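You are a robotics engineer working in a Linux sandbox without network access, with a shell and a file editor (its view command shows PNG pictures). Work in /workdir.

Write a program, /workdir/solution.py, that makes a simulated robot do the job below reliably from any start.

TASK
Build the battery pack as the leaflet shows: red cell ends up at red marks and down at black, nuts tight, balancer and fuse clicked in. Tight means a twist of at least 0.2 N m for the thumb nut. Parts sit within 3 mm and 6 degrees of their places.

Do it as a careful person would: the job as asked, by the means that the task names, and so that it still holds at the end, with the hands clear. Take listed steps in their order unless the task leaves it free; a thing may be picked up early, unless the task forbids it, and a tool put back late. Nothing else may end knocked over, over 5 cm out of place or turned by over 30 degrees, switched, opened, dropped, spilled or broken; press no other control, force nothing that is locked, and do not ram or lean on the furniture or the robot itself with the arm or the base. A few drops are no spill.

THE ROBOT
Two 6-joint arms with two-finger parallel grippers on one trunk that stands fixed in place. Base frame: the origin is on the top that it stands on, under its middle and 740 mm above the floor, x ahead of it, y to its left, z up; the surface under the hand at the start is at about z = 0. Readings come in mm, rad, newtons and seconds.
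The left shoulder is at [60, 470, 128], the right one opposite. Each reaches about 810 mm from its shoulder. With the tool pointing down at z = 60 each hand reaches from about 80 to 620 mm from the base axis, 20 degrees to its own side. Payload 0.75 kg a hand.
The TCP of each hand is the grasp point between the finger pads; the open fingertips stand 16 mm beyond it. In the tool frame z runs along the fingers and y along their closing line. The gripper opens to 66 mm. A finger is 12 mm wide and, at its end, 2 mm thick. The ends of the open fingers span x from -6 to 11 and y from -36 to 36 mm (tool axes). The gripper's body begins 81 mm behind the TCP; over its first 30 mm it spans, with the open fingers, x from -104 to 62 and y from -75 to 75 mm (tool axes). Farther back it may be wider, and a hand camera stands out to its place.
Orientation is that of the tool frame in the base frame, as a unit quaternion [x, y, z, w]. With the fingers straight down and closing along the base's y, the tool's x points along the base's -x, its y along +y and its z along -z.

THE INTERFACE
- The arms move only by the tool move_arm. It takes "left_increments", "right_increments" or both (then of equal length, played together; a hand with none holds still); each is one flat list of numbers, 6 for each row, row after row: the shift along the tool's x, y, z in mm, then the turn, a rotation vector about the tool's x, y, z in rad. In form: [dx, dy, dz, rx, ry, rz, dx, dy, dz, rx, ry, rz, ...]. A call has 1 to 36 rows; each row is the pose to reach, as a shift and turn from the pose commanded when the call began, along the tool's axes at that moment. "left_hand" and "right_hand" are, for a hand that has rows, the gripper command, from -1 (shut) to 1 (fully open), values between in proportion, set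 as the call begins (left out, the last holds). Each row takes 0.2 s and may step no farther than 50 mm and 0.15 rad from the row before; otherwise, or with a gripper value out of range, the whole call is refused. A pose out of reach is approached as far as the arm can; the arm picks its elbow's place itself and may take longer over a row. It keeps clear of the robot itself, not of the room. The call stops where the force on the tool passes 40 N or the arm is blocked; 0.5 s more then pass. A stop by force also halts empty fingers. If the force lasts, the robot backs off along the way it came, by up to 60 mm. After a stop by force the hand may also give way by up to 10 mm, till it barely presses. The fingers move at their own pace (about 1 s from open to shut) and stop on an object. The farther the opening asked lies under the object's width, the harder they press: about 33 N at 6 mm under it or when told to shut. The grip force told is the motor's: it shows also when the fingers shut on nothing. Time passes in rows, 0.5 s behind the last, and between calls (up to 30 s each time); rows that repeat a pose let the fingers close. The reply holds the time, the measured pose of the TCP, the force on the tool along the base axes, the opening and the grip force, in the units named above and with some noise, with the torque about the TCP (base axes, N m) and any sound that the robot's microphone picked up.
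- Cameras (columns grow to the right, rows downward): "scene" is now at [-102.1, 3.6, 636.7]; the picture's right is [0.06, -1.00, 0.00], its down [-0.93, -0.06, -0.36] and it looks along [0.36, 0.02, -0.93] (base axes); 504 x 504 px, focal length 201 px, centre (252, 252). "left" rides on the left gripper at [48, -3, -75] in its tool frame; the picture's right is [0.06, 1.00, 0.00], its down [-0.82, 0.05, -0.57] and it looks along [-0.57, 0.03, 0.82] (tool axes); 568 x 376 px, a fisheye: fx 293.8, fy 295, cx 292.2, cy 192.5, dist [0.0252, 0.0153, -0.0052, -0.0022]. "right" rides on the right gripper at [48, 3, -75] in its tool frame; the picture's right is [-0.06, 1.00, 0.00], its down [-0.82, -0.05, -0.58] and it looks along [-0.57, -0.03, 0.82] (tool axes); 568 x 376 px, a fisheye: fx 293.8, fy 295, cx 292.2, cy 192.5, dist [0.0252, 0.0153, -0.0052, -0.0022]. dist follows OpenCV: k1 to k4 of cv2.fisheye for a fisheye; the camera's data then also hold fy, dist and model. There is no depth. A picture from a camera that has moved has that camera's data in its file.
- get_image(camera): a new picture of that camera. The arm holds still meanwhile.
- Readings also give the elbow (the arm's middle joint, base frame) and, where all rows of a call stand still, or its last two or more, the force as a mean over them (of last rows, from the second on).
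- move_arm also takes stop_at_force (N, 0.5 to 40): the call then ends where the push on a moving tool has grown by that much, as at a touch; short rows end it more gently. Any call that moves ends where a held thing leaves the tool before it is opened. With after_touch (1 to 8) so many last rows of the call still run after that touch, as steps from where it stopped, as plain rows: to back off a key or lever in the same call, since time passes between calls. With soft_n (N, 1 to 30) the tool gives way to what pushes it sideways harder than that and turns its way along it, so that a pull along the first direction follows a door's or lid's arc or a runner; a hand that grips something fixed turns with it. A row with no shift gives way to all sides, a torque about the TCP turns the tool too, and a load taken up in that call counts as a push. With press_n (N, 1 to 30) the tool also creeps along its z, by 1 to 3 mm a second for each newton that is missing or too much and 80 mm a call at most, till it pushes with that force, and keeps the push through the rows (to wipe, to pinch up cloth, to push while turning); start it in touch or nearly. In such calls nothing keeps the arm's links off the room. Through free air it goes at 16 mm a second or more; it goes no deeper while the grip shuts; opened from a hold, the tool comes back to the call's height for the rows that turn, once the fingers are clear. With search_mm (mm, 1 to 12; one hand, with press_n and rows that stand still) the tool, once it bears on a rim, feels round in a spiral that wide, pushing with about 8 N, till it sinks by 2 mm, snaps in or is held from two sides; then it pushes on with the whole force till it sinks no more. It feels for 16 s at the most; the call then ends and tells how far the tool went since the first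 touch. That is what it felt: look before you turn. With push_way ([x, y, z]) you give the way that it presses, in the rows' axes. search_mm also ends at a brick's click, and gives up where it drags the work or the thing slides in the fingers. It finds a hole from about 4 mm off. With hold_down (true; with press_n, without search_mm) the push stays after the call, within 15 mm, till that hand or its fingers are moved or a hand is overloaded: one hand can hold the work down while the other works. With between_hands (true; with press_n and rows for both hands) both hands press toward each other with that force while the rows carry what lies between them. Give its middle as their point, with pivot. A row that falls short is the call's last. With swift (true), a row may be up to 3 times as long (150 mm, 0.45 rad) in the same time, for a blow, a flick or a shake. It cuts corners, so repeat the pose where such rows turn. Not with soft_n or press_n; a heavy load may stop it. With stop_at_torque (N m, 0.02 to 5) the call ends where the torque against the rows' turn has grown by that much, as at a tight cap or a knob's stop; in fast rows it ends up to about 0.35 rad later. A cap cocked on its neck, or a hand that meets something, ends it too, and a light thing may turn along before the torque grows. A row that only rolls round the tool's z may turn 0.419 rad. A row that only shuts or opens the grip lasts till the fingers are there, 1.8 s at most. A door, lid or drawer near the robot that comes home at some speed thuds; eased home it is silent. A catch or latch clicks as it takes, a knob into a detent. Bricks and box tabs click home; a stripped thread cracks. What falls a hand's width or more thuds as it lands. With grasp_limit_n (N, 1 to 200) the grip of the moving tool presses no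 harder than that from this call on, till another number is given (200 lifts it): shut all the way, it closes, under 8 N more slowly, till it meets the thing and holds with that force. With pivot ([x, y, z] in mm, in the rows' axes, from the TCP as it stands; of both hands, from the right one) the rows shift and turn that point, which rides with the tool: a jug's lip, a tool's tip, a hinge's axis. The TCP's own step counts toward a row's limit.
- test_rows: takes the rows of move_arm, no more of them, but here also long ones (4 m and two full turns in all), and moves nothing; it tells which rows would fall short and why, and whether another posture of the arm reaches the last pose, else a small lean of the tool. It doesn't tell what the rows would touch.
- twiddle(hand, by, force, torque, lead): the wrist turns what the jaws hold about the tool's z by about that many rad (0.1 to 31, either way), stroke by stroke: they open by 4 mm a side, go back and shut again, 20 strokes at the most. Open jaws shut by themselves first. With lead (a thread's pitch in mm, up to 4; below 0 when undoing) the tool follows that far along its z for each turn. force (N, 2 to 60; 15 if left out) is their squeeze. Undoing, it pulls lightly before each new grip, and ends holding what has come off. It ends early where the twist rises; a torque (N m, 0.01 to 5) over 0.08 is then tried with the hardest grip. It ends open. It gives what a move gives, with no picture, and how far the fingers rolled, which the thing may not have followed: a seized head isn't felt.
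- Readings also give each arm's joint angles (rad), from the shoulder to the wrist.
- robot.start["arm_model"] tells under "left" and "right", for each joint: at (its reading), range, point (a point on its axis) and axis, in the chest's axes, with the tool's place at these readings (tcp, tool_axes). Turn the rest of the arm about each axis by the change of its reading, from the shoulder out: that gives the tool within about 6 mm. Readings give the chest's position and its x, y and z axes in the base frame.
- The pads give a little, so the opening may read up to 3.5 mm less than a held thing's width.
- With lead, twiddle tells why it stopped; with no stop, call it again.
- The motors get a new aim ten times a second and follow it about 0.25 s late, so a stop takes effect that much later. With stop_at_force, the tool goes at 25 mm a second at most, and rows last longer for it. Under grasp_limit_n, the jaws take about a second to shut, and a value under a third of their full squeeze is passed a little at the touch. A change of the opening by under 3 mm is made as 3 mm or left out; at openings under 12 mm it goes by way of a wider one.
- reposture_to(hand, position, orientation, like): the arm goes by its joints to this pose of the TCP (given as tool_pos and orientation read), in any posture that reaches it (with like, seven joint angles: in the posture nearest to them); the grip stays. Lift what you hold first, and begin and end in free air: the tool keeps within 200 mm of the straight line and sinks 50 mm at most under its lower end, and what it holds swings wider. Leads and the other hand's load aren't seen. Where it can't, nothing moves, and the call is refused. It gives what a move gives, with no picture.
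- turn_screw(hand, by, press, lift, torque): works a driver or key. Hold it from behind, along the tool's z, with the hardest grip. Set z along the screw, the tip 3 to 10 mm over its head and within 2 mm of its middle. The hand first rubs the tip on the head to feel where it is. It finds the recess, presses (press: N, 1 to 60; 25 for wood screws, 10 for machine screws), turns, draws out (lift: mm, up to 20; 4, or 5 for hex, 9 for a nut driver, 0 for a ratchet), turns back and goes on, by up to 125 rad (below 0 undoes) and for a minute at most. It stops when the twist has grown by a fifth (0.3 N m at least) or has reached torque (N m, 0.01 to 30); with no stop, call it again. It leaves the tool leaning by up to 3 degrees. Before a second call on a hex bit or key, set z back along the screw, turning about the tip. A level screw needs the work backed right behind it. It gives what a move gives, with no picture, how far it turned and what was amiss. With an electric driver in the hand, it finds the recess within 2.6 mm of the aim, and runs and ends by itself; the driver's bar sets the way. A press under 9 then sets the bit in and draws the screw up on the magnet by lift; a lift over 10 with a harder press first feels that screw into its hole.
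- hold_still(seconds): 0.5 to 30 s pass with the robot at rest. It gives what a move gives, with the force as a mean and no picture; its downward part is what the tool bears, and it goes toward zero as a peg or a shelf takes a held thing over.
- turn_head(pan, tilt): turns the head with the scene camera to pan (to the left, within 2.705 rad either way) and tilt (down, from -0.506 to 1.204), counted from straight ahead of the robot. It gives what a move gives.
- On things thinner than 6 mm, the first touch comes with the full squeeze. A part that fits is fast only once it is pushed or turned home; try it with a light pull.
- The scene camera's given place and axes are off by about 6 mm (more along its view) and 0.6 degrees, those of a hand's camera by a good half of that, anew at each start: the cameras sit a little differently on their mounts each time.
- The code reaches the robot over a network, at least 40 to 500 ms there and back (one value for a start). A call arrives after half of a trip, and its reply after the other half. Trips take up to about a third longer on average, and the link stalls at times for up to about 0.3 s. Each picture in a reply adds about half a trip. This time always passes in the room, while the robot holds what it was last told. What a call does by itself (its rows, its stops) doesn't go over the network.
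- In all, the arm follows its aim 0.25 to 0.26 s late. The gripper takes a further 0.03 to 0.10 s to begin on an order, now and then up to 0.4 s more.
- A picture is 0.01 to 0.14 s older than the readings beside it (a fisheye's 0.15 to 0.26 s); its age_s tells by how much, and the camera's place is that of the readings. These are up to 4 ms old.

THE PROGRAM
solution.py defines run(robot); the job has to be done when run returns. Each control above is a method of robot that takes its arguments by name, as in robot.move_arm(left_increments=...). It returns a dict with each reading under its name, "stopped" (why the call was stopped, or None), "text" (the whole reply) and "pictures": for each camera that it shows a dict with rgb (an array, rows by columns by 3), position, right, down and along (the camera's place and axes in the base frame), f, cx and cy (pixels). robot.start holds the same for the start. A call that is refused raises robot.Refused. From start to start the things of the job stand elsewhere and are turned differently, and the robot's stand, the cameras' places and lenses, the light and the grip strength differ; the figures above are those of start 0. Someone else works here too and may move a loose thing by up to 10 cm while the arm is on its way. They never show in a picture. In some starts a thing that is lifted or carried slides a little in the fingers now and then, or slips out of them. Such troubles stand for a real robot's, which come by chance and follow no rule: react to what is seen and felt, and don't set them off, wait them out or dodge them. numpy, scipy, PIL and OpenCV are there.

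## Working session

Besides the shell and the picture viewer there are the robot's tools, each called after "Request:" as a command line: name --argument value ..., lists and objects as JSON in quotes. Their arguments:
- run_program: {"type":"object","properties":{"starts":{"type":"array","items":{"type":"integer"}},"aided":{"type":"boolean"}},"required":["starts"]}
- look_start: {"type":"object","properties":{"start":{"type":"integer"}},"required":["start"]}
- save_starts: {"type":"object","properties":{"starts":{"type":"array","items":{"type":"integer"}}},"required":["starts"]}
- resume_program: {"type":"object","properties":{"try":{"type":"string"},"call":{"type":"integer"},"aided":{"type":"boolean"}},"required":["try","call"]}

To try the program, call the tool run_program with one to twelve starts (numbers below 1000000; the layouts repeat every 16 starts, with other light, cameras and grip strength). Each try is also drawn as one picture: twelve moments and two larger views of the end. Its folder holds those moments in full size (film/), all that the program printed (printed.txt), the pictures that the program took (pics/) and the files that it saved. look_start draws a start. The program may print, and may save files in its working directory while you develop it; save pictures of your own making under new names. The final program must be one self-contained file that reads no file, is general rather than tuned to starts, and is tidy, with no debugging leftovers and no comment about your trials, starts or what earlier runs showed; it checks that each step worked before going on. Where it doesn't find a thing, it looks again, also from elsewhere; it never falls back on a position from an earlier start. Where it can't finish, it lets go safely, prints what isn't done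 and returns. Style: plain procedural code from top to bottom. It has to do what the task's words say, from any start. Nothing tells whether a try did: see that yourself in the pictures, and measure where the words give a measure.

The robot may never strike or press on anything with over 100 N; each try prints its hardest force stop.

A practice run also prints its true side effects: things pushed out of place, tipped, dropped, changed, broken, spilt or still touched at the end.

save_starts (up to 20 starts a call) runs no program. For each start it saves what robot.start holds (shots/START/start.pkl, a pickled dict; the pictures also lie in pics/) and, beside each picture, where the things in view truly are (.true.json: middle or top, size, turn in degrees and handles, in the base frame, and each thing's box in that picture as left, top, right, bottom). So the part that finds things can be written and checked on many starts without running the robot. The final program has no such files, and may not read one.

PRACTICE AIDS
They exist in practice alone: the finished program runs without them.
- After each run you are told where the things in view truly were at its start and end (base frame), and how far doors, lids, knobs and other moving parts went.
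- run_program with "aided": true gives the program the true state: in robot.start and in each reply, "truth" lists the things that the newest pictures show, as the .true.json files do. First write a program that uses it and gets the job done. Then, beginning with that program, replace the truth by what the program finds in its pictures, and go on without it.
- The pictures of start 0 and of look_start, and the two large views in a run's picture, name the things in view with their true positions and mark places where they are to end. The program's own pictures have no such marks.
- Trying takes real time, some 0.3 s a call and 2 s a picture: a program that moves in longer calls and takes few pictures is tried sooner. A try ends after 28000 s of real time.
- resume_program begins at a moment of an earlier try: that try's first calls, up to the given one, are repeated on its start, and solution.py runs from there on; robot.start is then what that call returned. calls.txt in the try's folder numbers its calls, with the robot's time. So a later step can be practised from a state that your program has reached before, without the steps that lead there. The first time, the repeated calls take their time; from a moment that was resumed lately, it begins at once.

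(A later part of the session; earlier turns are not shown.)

```bash
cd /workdir; ls; wc -l src/*.py; cat src/f_job.py
```

```text
__pycache__
an1.py
an10.py
an11.py
an2.py
an3.py
an4.py
an5.py
an6.py
an7.py
an8.py
an9.pkl
an9.py
ba0.py
brief.sh
build.py
cal.py
cal2.py
cal3.pkl
cal3.py
cal3b.py
cal4.pkl
cal4.py
cal5.pkl
cal5.py
dev.py
dev1.py
exp1.py
exp10.py
exp2.py
exp3.py
exp4.py
exp5.py
exp6.py
exp7.py
exp8.py
exp9.py
fing.py
fing2.py
gs.py
hooks.py
kin.py
lf.py
lf2.py
lib.py
mock.py
mont.py
mq.sh
mr.sh
mv.py
pics
rect.py
runs
sh.sh
short.py
shots
show.py
solution.py
solution_032.py
src
src_old1
src_old10
src_old2
src_old3
src_old4
src_old5
src_old6
src_old7
src_old8
src_old9
st.py
start0
t1.py
t10.py
t11.py
t12.py
t13.py
t13b.py
t14.py
t15.py
t16.py
t17.py
t18.py
t19.py
t2.py
t20.py
t21.py
t22.py
t23.py
t24.py
t25.py
t26.py
t27.py
t28.py
t29.py
t3.py
t30.py
t31.py
t32.py
t33.py
t34.py
t35.py
t36.py
t37.py
t38.py
t39.py
t4.py
t40.py
t41.py
t42.py
t43.py
t44.py
t45.py
t46.py
t47.py
t48.py
t49.py
t5.py
t50.py
t6.py
t7.py
t8.py
t9.py
tv.py
v
views.py
z.py
  280 src/a_geometry.py
   88 src/b_parts.py
  386 src/c_belief.py
  205 src/d_motion.py
  182 src/e_plan.py
  763 src/f_job.py
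 1904 total


# ---------------------------------------------------------------- getting about

def travel(hand, goal, **options):
    """Goes up, across and down to a pose."""
    load = load_of(hand)
    start, above = (overhead(T, load) for T in (place(hand), goal))
    end = joints_for(hand, above, posture(hand, above))
    path = line(hand, S.joints[hand], start)
    path += path[-1:] + swing(hand, path[-1], end)
    path += path[-1:] + line(hand, end, goal)
    play(hand, path, **options)


def aside(hand):
    return np.array([230, 380 * np.sign(S.arm[hand].points[0, 1]), 200])


def park(hand):
    """Takes a hand out of the middle."""
    if place(hand)[1, 3] / aside(hand)[1] < 0.79 or place(hand)[2, 3] < CLEAR_HEIGHT:
        travel(hand, downward(aside(hand), 0))


def view_from_above(point, height=300, yaw=0.0, slant=0.0):
    """Takes a picture with the nearer hand from over a point, or from as near to that as it reaches.
    A slant draws the camera back, so that other things glare."""
    hand = min(HANDS, key=lambda hand: np.linalg.norm(point - S.arm[hand].points[0]) + 200 * bool(load_of(hand)))
    T = downward((0, 0, 0), yaw, slant - 17 * DEG)
    eye = apply(flat(*point[:2], height, yaw), ((point[2] - height) * np.tan(slant), 0, 0))
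    T = shifted(T, eye - apply(T, S.pose[hand + " camera"][:3, 3]))
    while stretch(hand, T) > 570 or np.hypot(*T[:2, 3]) < 170:
        T = shifted(T, 10 * unit((200, S.arm[hand].points[0, 1], T[2, 3]) - T[:3, 3]))
    if np.linalg.norm((place(other(hand)) - T)[:2, 3]) < 300:
        park(other(hand))
    travel(hand, overhead(T, load_of(hand)), **({} if load_of(hand) else opening(hand, 66)))
    return take_view(hand)


# ---------------------------------------------------------------- finding things

TABLE_SPOTS = grid(flat(160, 0, 0), 216, 480, 12)
LARGE, SLANTS = ("base", "parts tray", "cell tray"), (25 * DEG, 0.0)


def rests_of(name, near=0.0):
    """The poses in which a thing stands the way it was laid out, within an eighth of a turn of a yaw."""
    if name == "leaflet":
        return [flat(0, 0, 0, yaw * DEG) @ pose(turn=(0, -60 * DEG, 0)) for yaw in range(-18, 19, 6)]
    return [flat(0, 0, 0, near + yaw * DEG) for yaw in range(-45, 46, 9)]


def see_cells(view):
    """Tells for each cell in the tray which end is up."""
    for cell, hole in zip(CELLS, TRAY_HOLES):
        ways, scores = (flat(*hole, 5), flat(*hole, 75) @ OVER), []
        for T in ways:
            put(cell, T, "cell tray", 0)
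            points, colours = patch(view, cell, known())
            scores.append(likeness(view, apply(relative(view["camera"], cell), points)[None], colours)[0])
        put(cell, ways[np.argmax(scores)], "cell tray", doubt(1, 0.3, 1, 1))
    for cell in CELLS:
        see(view, cell)


def view_of(name):
    """A picture from above in which a large thing is seen."""
    for attempt in range(2):
        if attempt or name not in known():
            seek(name)
        view = view_from_above(place(name)[:3, 3], 320, wrap(yaw_of(place(name)), np.pi))
        if see(view, name, least=0.6):
            return view
    raise Setback(f"the {name} can't be made out", name)


def calibrate(hand):
    """Finds the camera's true place on its hand, by the best fit of the fingers against two backgrounds."""
    views = [take_view(hand)]
    travel(hand, downward(aside(hand), 0.3 * (S.setbacks % 3)))
    views.append(take_view(hand))
    match = max((fit_fingers(hand, view) for view in views * 3), key=lambda match: match.share)
    if match.share < 0.84 - 0.02 * S.setbacks:
        raise Setback(f"the {hand} fingers can't be made out")
    take_in(hand + " camera", hand, match)


def survey():
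    """Finds all things: the large ones from the head, then the small ones from over their trays."""
    for cell, hole in zip(CELLS, TRAY_HOLES):
        put(cell, flat(*hole, 5), "cell tray", doubt(1, 0.3, 1, 1))
    view = make_view("scene", S.robot.start["pictures"]["scene"])
    for name in ("bar", "parts tray", "base", "cell tray", "frame"):
        find(view, name, rests_of(name), TABLE_SPOTS)
    find(view, "leaflet", rests_of("leaflet"), grid(flat(380, 0, 0), 100, 260, 15))
    for name, at in HOLDERS.items():
        put(name, flat(*at, 10), "parts tray", doubt(2, 0.5, 1, 1))
    view = view_of("parts tray")
    for name in ("base", "bar", "balancer", "fuse"):
        see(view, name)
    for name in LINKS + NUTS:
        T = place("parts tray")
        if not find(view, name, rests_of(name, yaw_of(T))[2::3], grid(T @ pose((0, 0, 8)), 66, 102, 6), "parts tray"):
            seek(name)
            view = view_of("parts tray")
    view = view_of("cell tray")
    for name in ("base", "frame"):
        see(view, name)
    see_cells(view)
    for name in THINGS:
        if name not in known() + ["leaflet"]:
            seek(name)
    view_of("base")


def falls_of(name, attitude):
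    """The poses in which a part rests on a level top in an attitude, with its middle over the origin."""
    corners = apply(attitude, corners_of(form_of(name)["boxes"]))
    rest = shifted(attitude, -np.r_[(corners.min(0) + corners.max(0))[:2] / 2, corners[:, 2].min()])
    yaws = range(0, 360, 15) if attitude is SIDE else [0] if kind_of(name) in ("cell", "nut") else range(0, 180, 9)
    return [flat(0, 0, 0, yaw * DEG) @ rest for yaw in yaws]


def find_on_tops(view, name, attitudes, near, radius):
    """Looks round a point for a part that rests on any level top."""
    spots, best = grid(flat(*near[:2], 0), radius, radius, 6), 0
    put(name, NOWHERE, None, 0)
    for carrier, top in ((None, 0), ("parts tray", 8), ("base", 8.5), ("cell tray", 24), ("frame", 10), ("bar", 10)):
        there = spots[covers(carrier, spots)] + (place(carrier)[2, 3] + top) * UP if carrier else spots
        for attitude in attitudes:
            best = find(view, name, falls_of(name, attitude), there, carrier, beat=best) or best
    return name in known()


def lookouts(last):
    """Points to look down at: where a thing was last, and from there on all over the table."""
    points = [point for point in grid(flat(240, 0, 0), 180, 450, 180) if np.linalg.norm(point) > 150]
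    return sorted(points + [last[:3, 3] * (1, 1, 0)], key=lambda point: np.linalg.norm((point - last[:3, 3])[:2]))


def look_down_at(point, height, slant=0.0):
    """A picture from above, with the large things in it sighted, or found anew if they have been moved."""
    view = view_from_above(point, height, slant=slant)
    for name in LARGE:
        if name in known() and np.linalg.norm((middle_of(name) - point)[:2]) < 220 and not see(view, name):
            find(view, name, rests_of(name, yaw_of(place(name))), grid(place(name), 108, 108, 12), least=0.7)
    return view


def is_at(name, carrier, T):
    """Looks whether a part has a pose on a carrier."""
    point = (place(carrier) @ T)[:3, 3]
    for slant in SLANTS:
        view = look_down_at(point, point[2] + 220, slant)
        put(name, T, carrier, doubt(3, 0.5, 2, 5))
        if see(view, name, least=0.55) and np.linalg.norm((S.pose[name] - T)[:3, 3]) < 8:
            return True
        put(name, NOWHERE, None, 0)
    return False


def seek_large(name, last):
    """Looks for a large thing from the head, and then from over the table."""
    rests = rests_of(name, yaw_of(last))
    for hand in HANDS:
        park(hand)
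    if find(take_view("scene"), name, rests, TABLE_SPOTS):
        return True
    rests += rests_of(name, yaw_of(last) + np.pi / 2)
    return any(find(look_down_at(point, 340), name, rests, TABLE_SPOTS, least=0.75) for point in lookouts(last))


def seek_small(name, last):
    """Looks for a small part from over the table. One that has been in the fingers may have fallen over.
    What is found counts only if a closer picture shows it too."""
    upset = name in S.touched or S.setbacks > 3
    attitudes = [np.eye(4), OVER, SIDE] if upset else [np.eye(4) if last[2, 2] > 0 else OVER]
    for point, slant in itertools.product(lookouts(last), SLANTS):
        if find_on_tops(look_down_at(point, 290, slant), name, attitudes, point, 126):
            spot = middle_of(name)
            if any(find_on_tops(look_down_at(spot, spot[2] + 200, closer), name, attitudes, spot, 18) for closer in SLANTS):
                return True
    return False


def seek(name):
    """Looks for a thing that isn't where it was thought to be, and first where it has lately been."""
    last, haunts = place(name if name in known() else "parts tray"), S.haunts[name]
    near = [(carrier, T) for carrier, T in haunts.items()
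            if name not in known() or np.linalg.norm((place(carrier) @ T - last)[:2, 3]) < 80]
    S.haunts[name] = {}
    if not (any(is_at(name, *haunt) for haunt in near) or (seek_large if name in LARGE + LONG_PARTS else seek_small)(name, last)):
        S.haunts[name] = haunts
        raise Setback(f"the {name} isn't found", name)
    if name in LONG_PARTS:
        loosen(name, doubt(0, 5, 2, 0))


# ---------------------------------------------------------------- taking and handing over

def see_pack(view):
    return any([sight(view, "base")] + [see(view, part) for part in LONG_PARTS if part in S.built])


def bore_contrasts(view, nut, shifts):
    """For each of some shifts of an upright nut, how much darker the picture is in its bore than round it."""
    rings = (circle_points(0, 0, radius, 12.3)[:, :3] + shifts[:, None] for radius in (4.6, 2.2))
    outer, inner = (np.log(pick_up(view["image"], to_pixels(view, apply(relative(view["camera"], nut), ring))) + 5)
                    for ring in rings)
    return outer.mean((1, 2)) - inner.mean((1, 2))


def see_bore(view, nut):
    """Brass hardly shows against the yellow bar, so a nut that stands there is sighted by its bore."""
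    shifts = grid(np.eye(4), 8, 8, 0.25)
    contrasts = bore_contrasts(view, nut, shifts)
    if contrasts.max() < 0.8:
        return False
    put(nut, S.pose[nut] @ pose(shifts[contrasts.argmax()]), S.carrier[nut], doubt(0.6, 0.6, 1, 1))
    see(view, nut, search=False, least=0.35)
    return True


def look_at(hand, name):
    """Sights a thing and what it stands on. After setbacks, a poorer sight of it will do."""
    view = take_view(hand)
    if S.carrier[name] == "base":
        see_pack(view)
    elif S.carrier[name]:
        sight(view, S.carrier[name])
    if name in NUTS and place(name)[2, 3] > ON_BAR - 10 and see_bore(view, name):
        return True
    return sight(view, name, least=(0.38 if name in NUTS else 0.5) - 0.03 * S.setbacks)


def slackness(name, side, turn):
    """The covariance of a held thing that may have slid between the pads, or turned about them."""
    A = np.eye(6)
    A[:3, 3:] = np.cross(np.eye(3), S.pose[name][:3, 3] - PAD).T
    return A @ np.diag(np.array([side, 0.1 * side, side, 0.15 * turn * DEG, turn * DEG, 0.15 * turn * DEG]) ** 2) @ A.T


def settle_in_fingers(name, side, turn):
    """Allows for the usual play in a grip; a flat module hardly turns till it is pushed."""
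    loosen(name, slackness(name, side, turn * (0.1 if name in HOLDERS and name not in S.pushed else 1)))


def find_in_fingers(view, name, least):
    """Looks for a held part far down in the fingers, or swung about them. Tells whether it fits there that well."""
    held, cov = S.pose[name], S.cov
    down, options = -UP @ place(S.carrier[name])[:3, :3] * (1, 0, 1), [(0, held)]
    for turn, slide in itertools.product((0, 12, -12, 26, -26, 42, -42, 60, -60, 80, -80, 100, -100), (0, 7, 14)):
        S.pose[name], S.cov = pose(PAD, (0, turn * DEG, 0)) @ pose(slide * down - PAD) @ held, cov.copy()
        loosen(name, slackness(name, 3, 6))
        match = fit(view, name)
        if match and match.share > least:
            S.pose[name] = S.pose[name] @ pose(match.step[:3], match.step[3:])
            options.append((proof(view, name, least), S.pose[name]))
    (best, S.pose[name]), S.cov = max(options, key=lambda option: option[0]), cov
    if best:
        loosen(name, slackness(name, 3, 6))
    return best > 0


def see_held(view, name, side, turn):
    """Sights a held part, which may have given way by so many mm and degrees, or by more.
    The fuse shows few and faint edges, which fit many poses, so it is searched for only if it is missing."""
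    settle_in_fingers(name, side, turn)
    if see(view, name, least=0.55):
        return True
    settle_in_fingers(name, 2, 4)
    match = fit(view, name)
    share = match.share if match else 0
    found = share < (0.3 if name == "fuse" else 0.55) and find_in_fingers(view, name, max(0.5, share + 0.15))
    return see(view, name, search=not found, least=0.25)


def free_spots():
    spots = TABLE_SPOTS[(np.linalg.norm(TABLE_SPOTS, axis=1) > 130) & (TABLE_SPOTS[:, 0] > 20)]
    for name in known():
        if S.carrier[name] not in HANDS:
            spots = spots[~covers(name, spots, 35)]
    return spots


def set_down(hand):
    """Lays what a hand holds on its nearest face, on free table near where the hand last took something."""
    name, taken = load_of(hand), S.taken[hand]
    x, _, z = S.pose[name][:3, 2 if abs(S.pose[name][1, 2]) < 0.7 else 1]
    T = downward((0, 0, 0), yaw_of(taken) + np.pi, wrap(np.arctan2(x, z), np.pi if name in LONG_PARTS else np.pi / 2))
    lowest = min(span(name, T @ S.pose[name])[0], apply(T, corners_of(hand_boxes(S.gap[hand])))[:, 2].min())
    poses = [shifted(T, spot + (1 - lowest) * UP) for spot in free_spots()]
    T = min(poses, key=lambda T: np.linalg.norm((T - taken)[:2, 3]) + 10 * max(0, stretch(hand, shifted(T, CLEAR_HEIGHT * UP)) - 580))
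    travel(hand, shifted(T, 12 * UP))
    go(hand, T, pace=4, touching=True)
    carry(name, None)
    set_grip(hand, S.gap[hand] + 14)
    go(hand, shifted(place(hand), 45 * UP), pace=12)


def check_hold(view, name, side=2, turn=4):
    """Sights a part that is being carried. One that isn't seen is set down, to be taken anew,
< truncated lines 439-532 >
...verse(S.pose[name])


def offsets(name, seat, T=None):
    """Where the lower corners of a part (at a pose) are, from where they belong."""
    corners = corners_of(form_of(name)["boxes"][:1])
    corners = corners[apply(seat, corners)[:, 2] < apply(seat, corners)[:, 2].mean()]
    return apply(inverse(place("base")) @ (place(name) if T is None else T), corners) - apply(seat, corners)


def line_up(hand, name, seat, lift, within):
    """Sets the joints so that the shoulder alone can lower the part to a height over its seat; the others
    then stay where friction holds them. Returns the joint angles for that height."""
    wanted = joints_for(hand, aim(hand, name, seat, lift), S.joints[hand])
    shoulder = np.eye(6)[1]
    raised = wanted + shoulder * 6 / forward(hand, wanted)[1][2, 1]
    for attempt in range(12):
        play(hand, [raised])
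        lowered = np.where(shoulder, wanted, S.joints[hand])
        miss = np.linalg.norm(offsets(name, seat, true_pose(hand, lowered) @ S.pose[name])[:, :2], axis=1).max()
        if miss < within * (1 + 0.1 * attempt):
            break
    return lowered


def lower(hand, name, seat):
    """Lines a part up and lowers it, stage by stage, into its seat or till it stays behind."""
    entry, within = ENTRY[kind_of(name)]
    height = entry - 1
    lowered = line_up(hand, name, seat, height, within)
    for trust in (0, 1, 1):
        if offsets(name, seat)[:, 2].mean() > height + 3.5 * trust:
            retrust(hand, trust)
            play(hand, list(np.linspace(S.joints[hand], lowered, 4)[1:]), touching=True)
    while height > -2 and offsets(name, seat)[:, 2].mean() < height + 6:
        height = max(height - 10, -2)
        go(hand, aim(hand, name, seat, height), pace=4, touching=True)


def push_home(hand, name, seat):
    """Feels a module into its slot and, once it is in, pushes it on, ever harder, till it snaps home."""
    S.pushed.add(name)
    if "snap" not in S.heard and (feel_down(hand, 16) or offsets(name, seat)[:, 2].mean() < 6):
        for force in (23, 30):
            if "snap" not in S.heard:
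                feel_down(hand, force)


def look_ahead(hand, name, seat, *give):
    """Sights the pack and the part that is on its way there in one picture. Tells whether the pack is seen."""
    view = take_view(hand)
    seen = see_pack(view)
    check_hold(view, name, *give)
    if strain(hand, aim(hand, name, seat, 0)) == np.inf:
        raise Setback(f"the {hand} hand doesn't reach with the {name}")
    return seen


def bring_over(hand, name, seat):
    """Brings a held part to just over its seat. A long part comes by way of a pose from which it doesn't hide
    the pack, and a cell by way of one over the other cells."""
    entry = ENTRY[kind_of(name)][0]
    outward = unit(np.cross(UP, place("base")[:3, 3] - S.arm[hand].points[0])) * np.sign(S.arm[hand].points[0, 1])
    park(other(hand))
    travel(hand, shifted(aim(hand, name, seat, 95 if name in CELLS else entry + 30), 45 * outward * (name in LONG_PARTS)))
    if name in CELLS or name in LONG_PARTS:
        look_ahead(hand, name, seat)
        go(hand, aim(hand, name, seat, entry + 25), pace=15)
    if not look_ahead(hand, name, seat):
        raise Setback("the pack isn't where it was", "base")
    go(hand, aim(hand, name, seat, entry + 6), pace=10)
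    look_ahead(hand, name, seat, 0.3, 0.5)


def insert(hand, name, seat):
    """Puts a held part in its seat, and goes on holding it. A nut that can't be lifted again is on its thread."""
    for _ in range(4):
        price, goal = best_turn(hand, name, place("base") @ seat, inverse(S.pose[name]), S.gap[hand] + 6,
                                turn_price=len(alike_turns(name)) == 2)
        if price == np.inf:
            break
        seat = inverse(place("base")) @ goal
        bring_over(hand, name, seat)
        S.heard, S.haunts[name]["base"] = "", seat
        lower(hand, name, seat)
        if name in HOLDERS:
            push_home(hand, name, seat)
        view = take_view(hand)
        see_pack(view)
        see_held(view, name, 1, 3)
        off = offsets(name, seat)
        down = off[:, 2].max() < (2 if name in NUTS else 5)
        centred = np.linalg.norm(off.mean(0)[:2]) < (1.6 if name in NUTS else 3.3)
        if "snap" in S.heard if name in HOLDERS else down and centred:
            return seat
        raised = shifted(place(hand), (ENTRY[kind_of(name)][0] + 8 - off[:, 2].min()) * UP)
        go(hand, raised, pace=8)
        if name in NUTS and down and (raised - place(hand))[2, 3] > 5.5:
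            return seat
    raise Setback(f"the {name} doesn't go in")


def let_go(hand, name, seat):
    """Opens the fingers, draws them off and looks whether the part has stayed; a module's snap has told that."""
    put(name, seat, "base", doubt(0.5, 1, 0.5, 0.3) if name in LONG_PARTS else doubt(0.8, 1.2, 1.5, 1.5))
    set_grip(hand, S.gap[hand] + 10)
    go(hand, shifted(place(hand), 45 * UP), pace=12)
    if name not in HOLDERS and not (look_at(hand, name) and is_seated(name, seat)):
        raise Setback(f"the {name} isn't seen in its place", name)


def is_seated(name, seat):
    steps = [apart(seat @ turn, relative("base", name)) for turn in alike_turns(name)]
    step = min(steps, key=lambda step: np.linalg.norm(step[3:]))
    return np.linalg.norm(step[:3]) < 3.5 and np.linalg.norm(step[3:]) < 9 * DEG


def relay_seat(name):
    """A place to stand a part where both hands reach it: on the bar if that is on, or else on the table."""
    grip = grips_of(name)[0]
    on_bar = [apply(place("base"), (ROW, y, ON_BAR)) for y in range(-60, 61, 20) if "bar" in S.built]
    for spot in sorted([*on_bar, *free_spots()], key=lambda spot: abs(spot[1]) - 2 * spot[2])[:150]:
        T = flat(*spot, np.pi / 2)
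        if all(best_turn(hand, name, T, grip.hand, grip.width + 16)[0] < 4 for hand in HANDS):
            return inverse(place("base")) @ T
    return None


def bring(name, seat):
    """Puts a part in its seat. Returns the hand, which still holds it, and the seat as the part is turned."""
    relay = None if name in HOLDERS or plan(name, seat) else relay_seat(name)
    if relay is not None:
        hand = fetch(name, relay)
        let_go(hand, name, insert(hand, name, relay))
    hand = fetch(name, seat)
    return hand, insert(hand, name, seat)


def build_in(name, seat):
    if not is_seated(name, seat):
        hand, seat = bring(name, seat)
        let_go(hand, name, seat)
    S.built[name] = seat


# ---------------------------------------------------------------- the nuts

PITCH, STROKE, TIGHT = 1.0, 2.8, 0.2
ON_STUD, ON_BAR = 115, 109


def clockwise(hand):
    """The way that the wrist's joint goes to do up a screw."""
    return np.sign(S.arm[hand].axes[5] @ S.arm[hand].tool[:3, 2])


def nut_grip(nut, yaw, lift=0.0):
    return downward(apply(place(nut), (0, 0, NUT_WAIST + PAD[2] + lift)), yaw)


def set_height(nut, height):
    put(nut, flat(*S.pose[nut][:2, 3], np.clip(height, ON_BAR, ON_STUD)), "base", doubt(0.3, 0.5, 0.2, 0.1))


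def seen_height(view, nut):
    """How high a nut stands on its stud, by where the picture shows its dark bore."""
    heights = np.arange(ON_BAR - 3, ON_STUD + 3, 0.25)
    contrasts = bore_contrasts(view, nut, np.outer(heights - S.pose[nut][2, 3], UP))
    if contrasts.max() < 0.35:
        raise Setback(f"the {nut} isn't on its stud", nut)
    return heights[contrasts.argmax()]


def sight_pack(hand):
    view = take_view(hand)
    if not see_pack(view):
        raise Setback("the pack isn't where it was", "base")
    return view


def go_to_nut(nut):
    """Brings the nearer hand, open, round a nut on its stud, and returns that hand."""
    hand = min(HANDS, key=lambda hand: stretch(hand, nut_grip(nut, 0)))
    yaw = bearing(hand, place(nut)[:3, 3])
    park(other(hand))
    travel(hand, nut_grip(nut, yaw, 45), **opening(hand, 42))
    sight_pack(hand)
    go(hand, nut_grip(nut, yaw, 15), pace=10)
    height = seen_height(sight_pack(hand), nut)
    set_height(nut, np.clip(S.pose[nut][2, 3], height - 2.5, height + 2.5))
    reach(hand, nut_grip(nut, yaw))
    return hand


def leave_nut(hand):
    set_grip(hand, 42)
    go(hand, shifted(place(hand), 45 * UP), pace=12)


def room_to_turn(hand):
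    return STROKE - clockwise(hand) * S.aim[hand][5]


def grip_nut(hand, nut, room):
    """Opens the hand, rolls it back if it has less room to turn than that, and grips the nut anew.
    The wrist takes up its friction first, so that whatever twist then grows is the nut's."""
    set_grip(hand, 42)
    if room_to_turn(hand) < room:
        roll(hand, -clockwise(hand) * STROKE)
    reach(hand, nut_grip(nut, yaw_of(place(hand)) + np.pi), within=2.5)
    roll(hand, S.aim[hand][5] + 0.04 * clockwise(hand))
    S.friction[hand].append(S.reply[hand + "_wrist_torque"][2])
    set_grip(hand, 0)


def holds_nut(hand):
    return 22.5 < S.gap[hand] < 28


def turn_nut(hand, nut, angle, pace, twist):
    """Turns the gripped nut by an angle, or as far as the wrist goes. Tells whether the twist grew so far."""
    before, stopped = S.joints[hand][5], None
    if holds_nut(hand):
        stopped = roll(hand, S.aim[hand][5] + clockwise(hand) * min(angle, room_to_turn(hand)), pace, stop_at_torque=twist)
    if not holds_nut(hand):
        leave_nut(hand)
        raise Setback(f"the fingers are off the {nut}")
    set_height(nut, S.pose[nut][2, 3] - abs(S.joints[hand][5] - before) / (2 * np.pi) * PITCH)
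    return bool(stopped)


def screw_on(nut, seat):
    """Starts a nut on its stud, under a light push, and runs it down to just over the bar."""
    off = (relative("base", nut) - seat)[:3, 3]
    if S.carrier[nut] not in HANDS and np.linalg.norm(off) < 12:
        put(nut, shifted(seat, min(off[2], 0) * UP), "base", 0)
        hand = go_to_nut(nut)
    else:
        hand, seat = bring(nut, seat)
        go(hand, aim(hand, nut, seat, -6), pace=4, touching=True)
        put(nut, seat, "base", 0)
        turn_nut(hand, nut, 2 * np.pi, 0.3, 0.45)
    for _ in range(12):
        to_go = max(0.1, (S.pose[nut][2, 3] - ON_BAR - 0.4) / PITCH * 2 * np.pi)
        grip_nut(hand, nut, to_go)
        stopped = turn_nut(hand, nut, to_go, 0.4, 0.15)
        if S.pose[nut][2, 3] < ON_BAR + (3 if stopped else 0.5):
            S.built[nut] = S.pose[nut]
            return leave_nut(hand)
    leave_nut(hand)
    raise Setback(f"the {nut} doesn't run down")


def turn_till_tight(hand, nut):
    """Turns a nut on in short steps till the twist has stopped the wrist twice, or has long been felt.
    A stop goes by the twist's growth in one step, so a step after any strain begins from a new grip."""
    strained, stops, bites = True, 0, 0
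    for _ in range(60):
        if strained or room_to_turn(hand) < 0.35:
            grip_nut(hand, nut, 2.0)
            gripped_at = place(hand)[:2, 3]
        stopped = turn_nut(hand, nut, 0.35, 0.07, TIGHT)
        bit = S.reply[hand + "_wrist_torque"][2] - np.mean(S.friction[hand]) > TIGHT
        strained = stopped or bit or np.linalg.norm(place(hand)[:2, 3] - gripped_at) > 2.5
        stops, bites = stops + stopped, bites + bit
        if stops == 2 or bites == 8:
            return True
    return False


def tighten(nut):
    """Does a nut up till it is tight, and then a little more."""
    put(nut, S.built[nut], "base", 0)
    hand = go_to_nut(nut)
    tight = turn_till_tight(hand, nut)
    for _ in range(4 * tight):
        grip_nut(hand, nut, 2.0)
        if not holds_nut(hand) or roll(hand, S.aim[hand][5] + 0.35 * clockwise(hand), 0.07, stop_at_torque=1.7 * TIGHT):
            break
    leave_nut(hand)
    if not tight:
        raise Setback(f"the {nut} doesn't come tight")


# ---------------------------------------------------------------- the job

STEPS = ([("cell", flat(ROW, y, 15)) for y in HOLES[::2]] + [("cell", flat(ROW, y, 85) @ OVER) for y in HOLES[1::2]]
         + [("frame", flat(ROW, 0, 72))] + [("link", flat(ROW, y, 85)) for y in PEGS] + [("bar", flat(ROW, 0, 99))]
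         + [("nut", flat(ROW, y, ON_STUD)) for y in STUDS] + [("tight nuts", None)]
         + [("balancer", flat(SOCKET_ROW, 55, 14)), ("fuse", flat(SOCKET_ROW, -55, 14))])


def next_part(kind, seat):
    """Of the loose parts of a kind, the nearest one that stands the right way up, if any does."""
    loose = [name for name in THINGS if kind_of(name) == kind and name not in S.built]
    return min(loose, key=lambda name: np.linalg.norm(middle_of(name) - middle_of("base")) - 1000 * place(name)[2, 2] * seat[2, 2])


def free_hands():
    """Opens fingers that have shut on what they don't carry."""
    for hand in HANDS:
        if not load_of(hand) and S.gap[hand] > 5 and S.reply[hand + "_grasp_force"] > 5:
            set_grip(hand, S.gap[hand] + 14)


def persist(action, *arguments):
    """Does something; after a setback, looks for what was lost and goes at it again.
    Repeated setbacks may come from wrongly judged joints or from a poor grip, so those are given up in turn."""
    lost = None
    for S.setbacks in range(8):
        try:
            free_hands()
            for hand in HANDS:
                if S.setbacks in (2, 5):
                    forget_offsets(hand)
                elif S.setbacks in (3, 6) and load_of(hand):
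                    lost = load_of(hand)
                    set_down(hand)
            if lost and S.carrier[lost] not in HANDS:
                seek(lost)
            return action(*arguments)
        except (Setback, S.robot.Refused) as setback:
            print(f"Setback: {setback}")
            why, lost = str(setback), getattr(setback, "lost", None)
    raise Setback(why)


def do_step(kind, seat):
    if kind == "tight nuts":
        for nut in NUTS:
            persist(tighten, nut)
    else:
        persist(screw_on if kind == "nut" else build_in, next_part(kind, seat), seat)


def clear_hands():
    """Sets down whatever is still held, and takes both hands away."""
    for hand in HANDS:
        if load_of(hand):
            set_down(hand)
        park(hand)


def inspect():
    """Looks the pack over from above, and returns the parts on top that aren't in their places."""
    view = view_of("base")
    return [name for name in ("bar", "balancer", "fuse") if not (sight(view, name, least=0.4) and is_seated(name, S.built[name]))]


def run(robot):
    begin(robot)
    steps = list(STEPS)
    try:
        for hand in HANDS:
            persist(calibrate, hand)
        persist(survey)
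        while steps:
            do_step(*steps[0])
            steps.pop(0)
        amiss = persist(inspect)
        print("Not seen in place: " + ", ".join(amiss) if amiss else "The pack is built.")
    except Setback as setback:
        print(f"Stopped: {setback}. Not done: " + (", ".join(kind for kind, _ in steps) or "the last look"))
    try:
        persist(clear_hands)
    except Setback as setback:
        print(f"The hands aren't clear: {setback}")
```

```bash
cd /workdir; sed -n 255,360p src/f_job.py
```

```text
        loosen(name, slackness(name, 3, 6))
        match = fit(view, name)
        if match and match.share > least:
            S.pose[name] = S.pose[name] @ pose(match.step[:3], match.step[3:])
            options.append((proof(view, name, least), S.pose[name]))
    (best, S.pose[name]), S.cov = max(options, key=lambda option: option[0]), cov
    if best:
        loosen(name, slackness(name, 3, 6))
    return best > 0


def see_held(view, name, side, turn):
    """Sights a held part, which may have given way by so many mm and degrees, or by more.
    The fuse shows few and faint edges, which fit many poses, so it is searched for only if it is missing."""
    settle_in_fingers(name, side, turn)
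    if see(view, name, least=0.55):
        return True
    settle_in_fingers(name, 2, 4)
    match = fit(view, name)
    share = match.share if match else 0
    found = share < (0.3 if name == "fuse" else 0.55) and find_in_fingers(view, name, max(0.5, share + 0.15))
    return see(view, name, search=not found, least=0.25)


def free_spots():
    spots = TABLE_SPOTS[(np.linalg.norm(TABLE_SPOTS, axis=1) > 130) & (TABLE_SPOTS[:, 0] > 20)]
    for name in known():
        if S.carrier[name] not in HANDS:
            spots = spots[~covers(name, spots, 35)]
    return spots


def set_down(hand):
    """Lays what a hand holds on its nearest face, on free table near where the hand last took something."""
    name, taken = load_of(hand), S.taken[hand]
    x, _, z = S.pose[name][:3, 2 if abs(S.pose[name][1, 2]) < 0.7 else 1]
    T = downward((0, 0, 0), yaw_of(taken) + np.pi, wrap(np.arctan2(x, z), np.pi if name in LONG_PARTS else np.pi / 2))
    lowest = min(span(name, T @ S.pose[name])[0], apply(T, corners_of(hand_boxes(S.gap[hand])))[:, 2].min())
    poses = [shifted(T, spot + (1 - lowest) * UP) for spot in free_spots()]
    T = min(poses, key=lambda T: np.linalg.norm((T - taken)[:2, 3]) + 10 * max(0, stretch(hand, shifted(T, CLEAR_HEIGHT * UP)) - 580))
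    travel(hand, shifted(T, 12 * UP))
    go(hand, T, pace=4, touching=True)
    carry(name, None)
    set_grip(hand, S.gap[hand] + 14)
    go(hand, shifted(place(hand), 45 * UP), pace=12)


def check_hold(view, name, side=2, turn=4):
    """Sights a part that is being carried. One that isn't seen is set down, to be taken anew,
    and so is a nut that has shifted, since it can only be turned about the hand's own axis."""
    held = S.pose[name]
    seen = see_held(view, name, side, turn)
    step = apart(pose(PAD), S.pose[name] @ inverse(held) @ pose(PAD))
    if not seen or np.linalg.norm(step[:3]) > 6 or np.linalg.norm(step[3:]) > 10 * DEG:
        if not seen or name in NUTS:
            set_down(S.carrier[name])
        raise Setback(f"the {name} has shifted in the fingers", name)


def shut_on(hand, name, grip):
    """Shuts the fingers; they draw the thing to their middle."""
    gap = S.gap[hand]
    set_grip(hand, 0)
    if S.gap[hand] > 1:
        S.touched.add(name)
    if not grip.width - 4.5 < S.gap[hand] < grip.width + 2:
        set_grip(hand, gap)
        raise Setback(f"the fingers missed the {name}", name)
    T = relative(hand, name)
    nearest = min((inverse(turn @ grip.hand) for turn in alike_turns(name)), key=lambda M: np.linalg.norm(apart(M, T)[3:]))
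    step = apart(pose(PAD), T @ inverse(nearest) @ pose(PAD)) * (1, 0, 1, 0, 1, 0)
    put(name, moved(pose(PAD), step) @ pose(-PAD) @ nearest, hand, doubt(0.4, 0.4, 0.4, 0.4))
    settle_in_fingers(name, 1, 2)


def take_up(name, way):
    hand, grip = way.hand, way.grip
    hold = inverse(place(name)) @ way.part @ grip.hand
    depth = span(name, place(name))[1] - apply(way.part @ grip.hand, TIP)[2] + 6
    S.haunts[name][S.carrier[name]] = S.pose[name]
    park(other(hand))
    heights = [depth + 130] * (name in LONG_PARTS) + [depth + 40, depth]
    travel(hand, shifted(place(name) @ hold, heights[0] * UP), **opening(hand, way.gap))
    for height in heights[1:] + [depth]:
        if not look_at(hand, name):
            raise Setback(f"the {name} isn't where it was", name)
        go(hand, shifted(place(name) @ hold, height * UP), pace=15)
    reach(hand, place(name) @ hold)
    S.haunts[name] = {} if name in LINKS + NUTS else {S.carrier[name]: S.pose[name]}
    shut_on(hand, name, grip)
    S.taken[hand] = place(hand)
    go(hand, shifted(place(hand), 25 * UP), pace=8)
    go(hand, overhead(place(hand), name))
    check_hold(take_view(hand), name, 0.5, 1)


def hand_over(name, way):
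    giver, taker = other(way.hand), way.hand
    _, offer, take = meeting(giver, name, grip_on(name), way.grip)
    hold = inverse(offer @ S.pose[name]) @ take
    travel(giver, offer)
    check_hold(take_view(giver), name)
    travel(taker, place(name) @ hold @ pose((0, 0, -70)), **opening(taker, 60))
    try:
        for back in (30, 0, 0):
            if not see(take_view(taker), name, least=0.4) and back:
```

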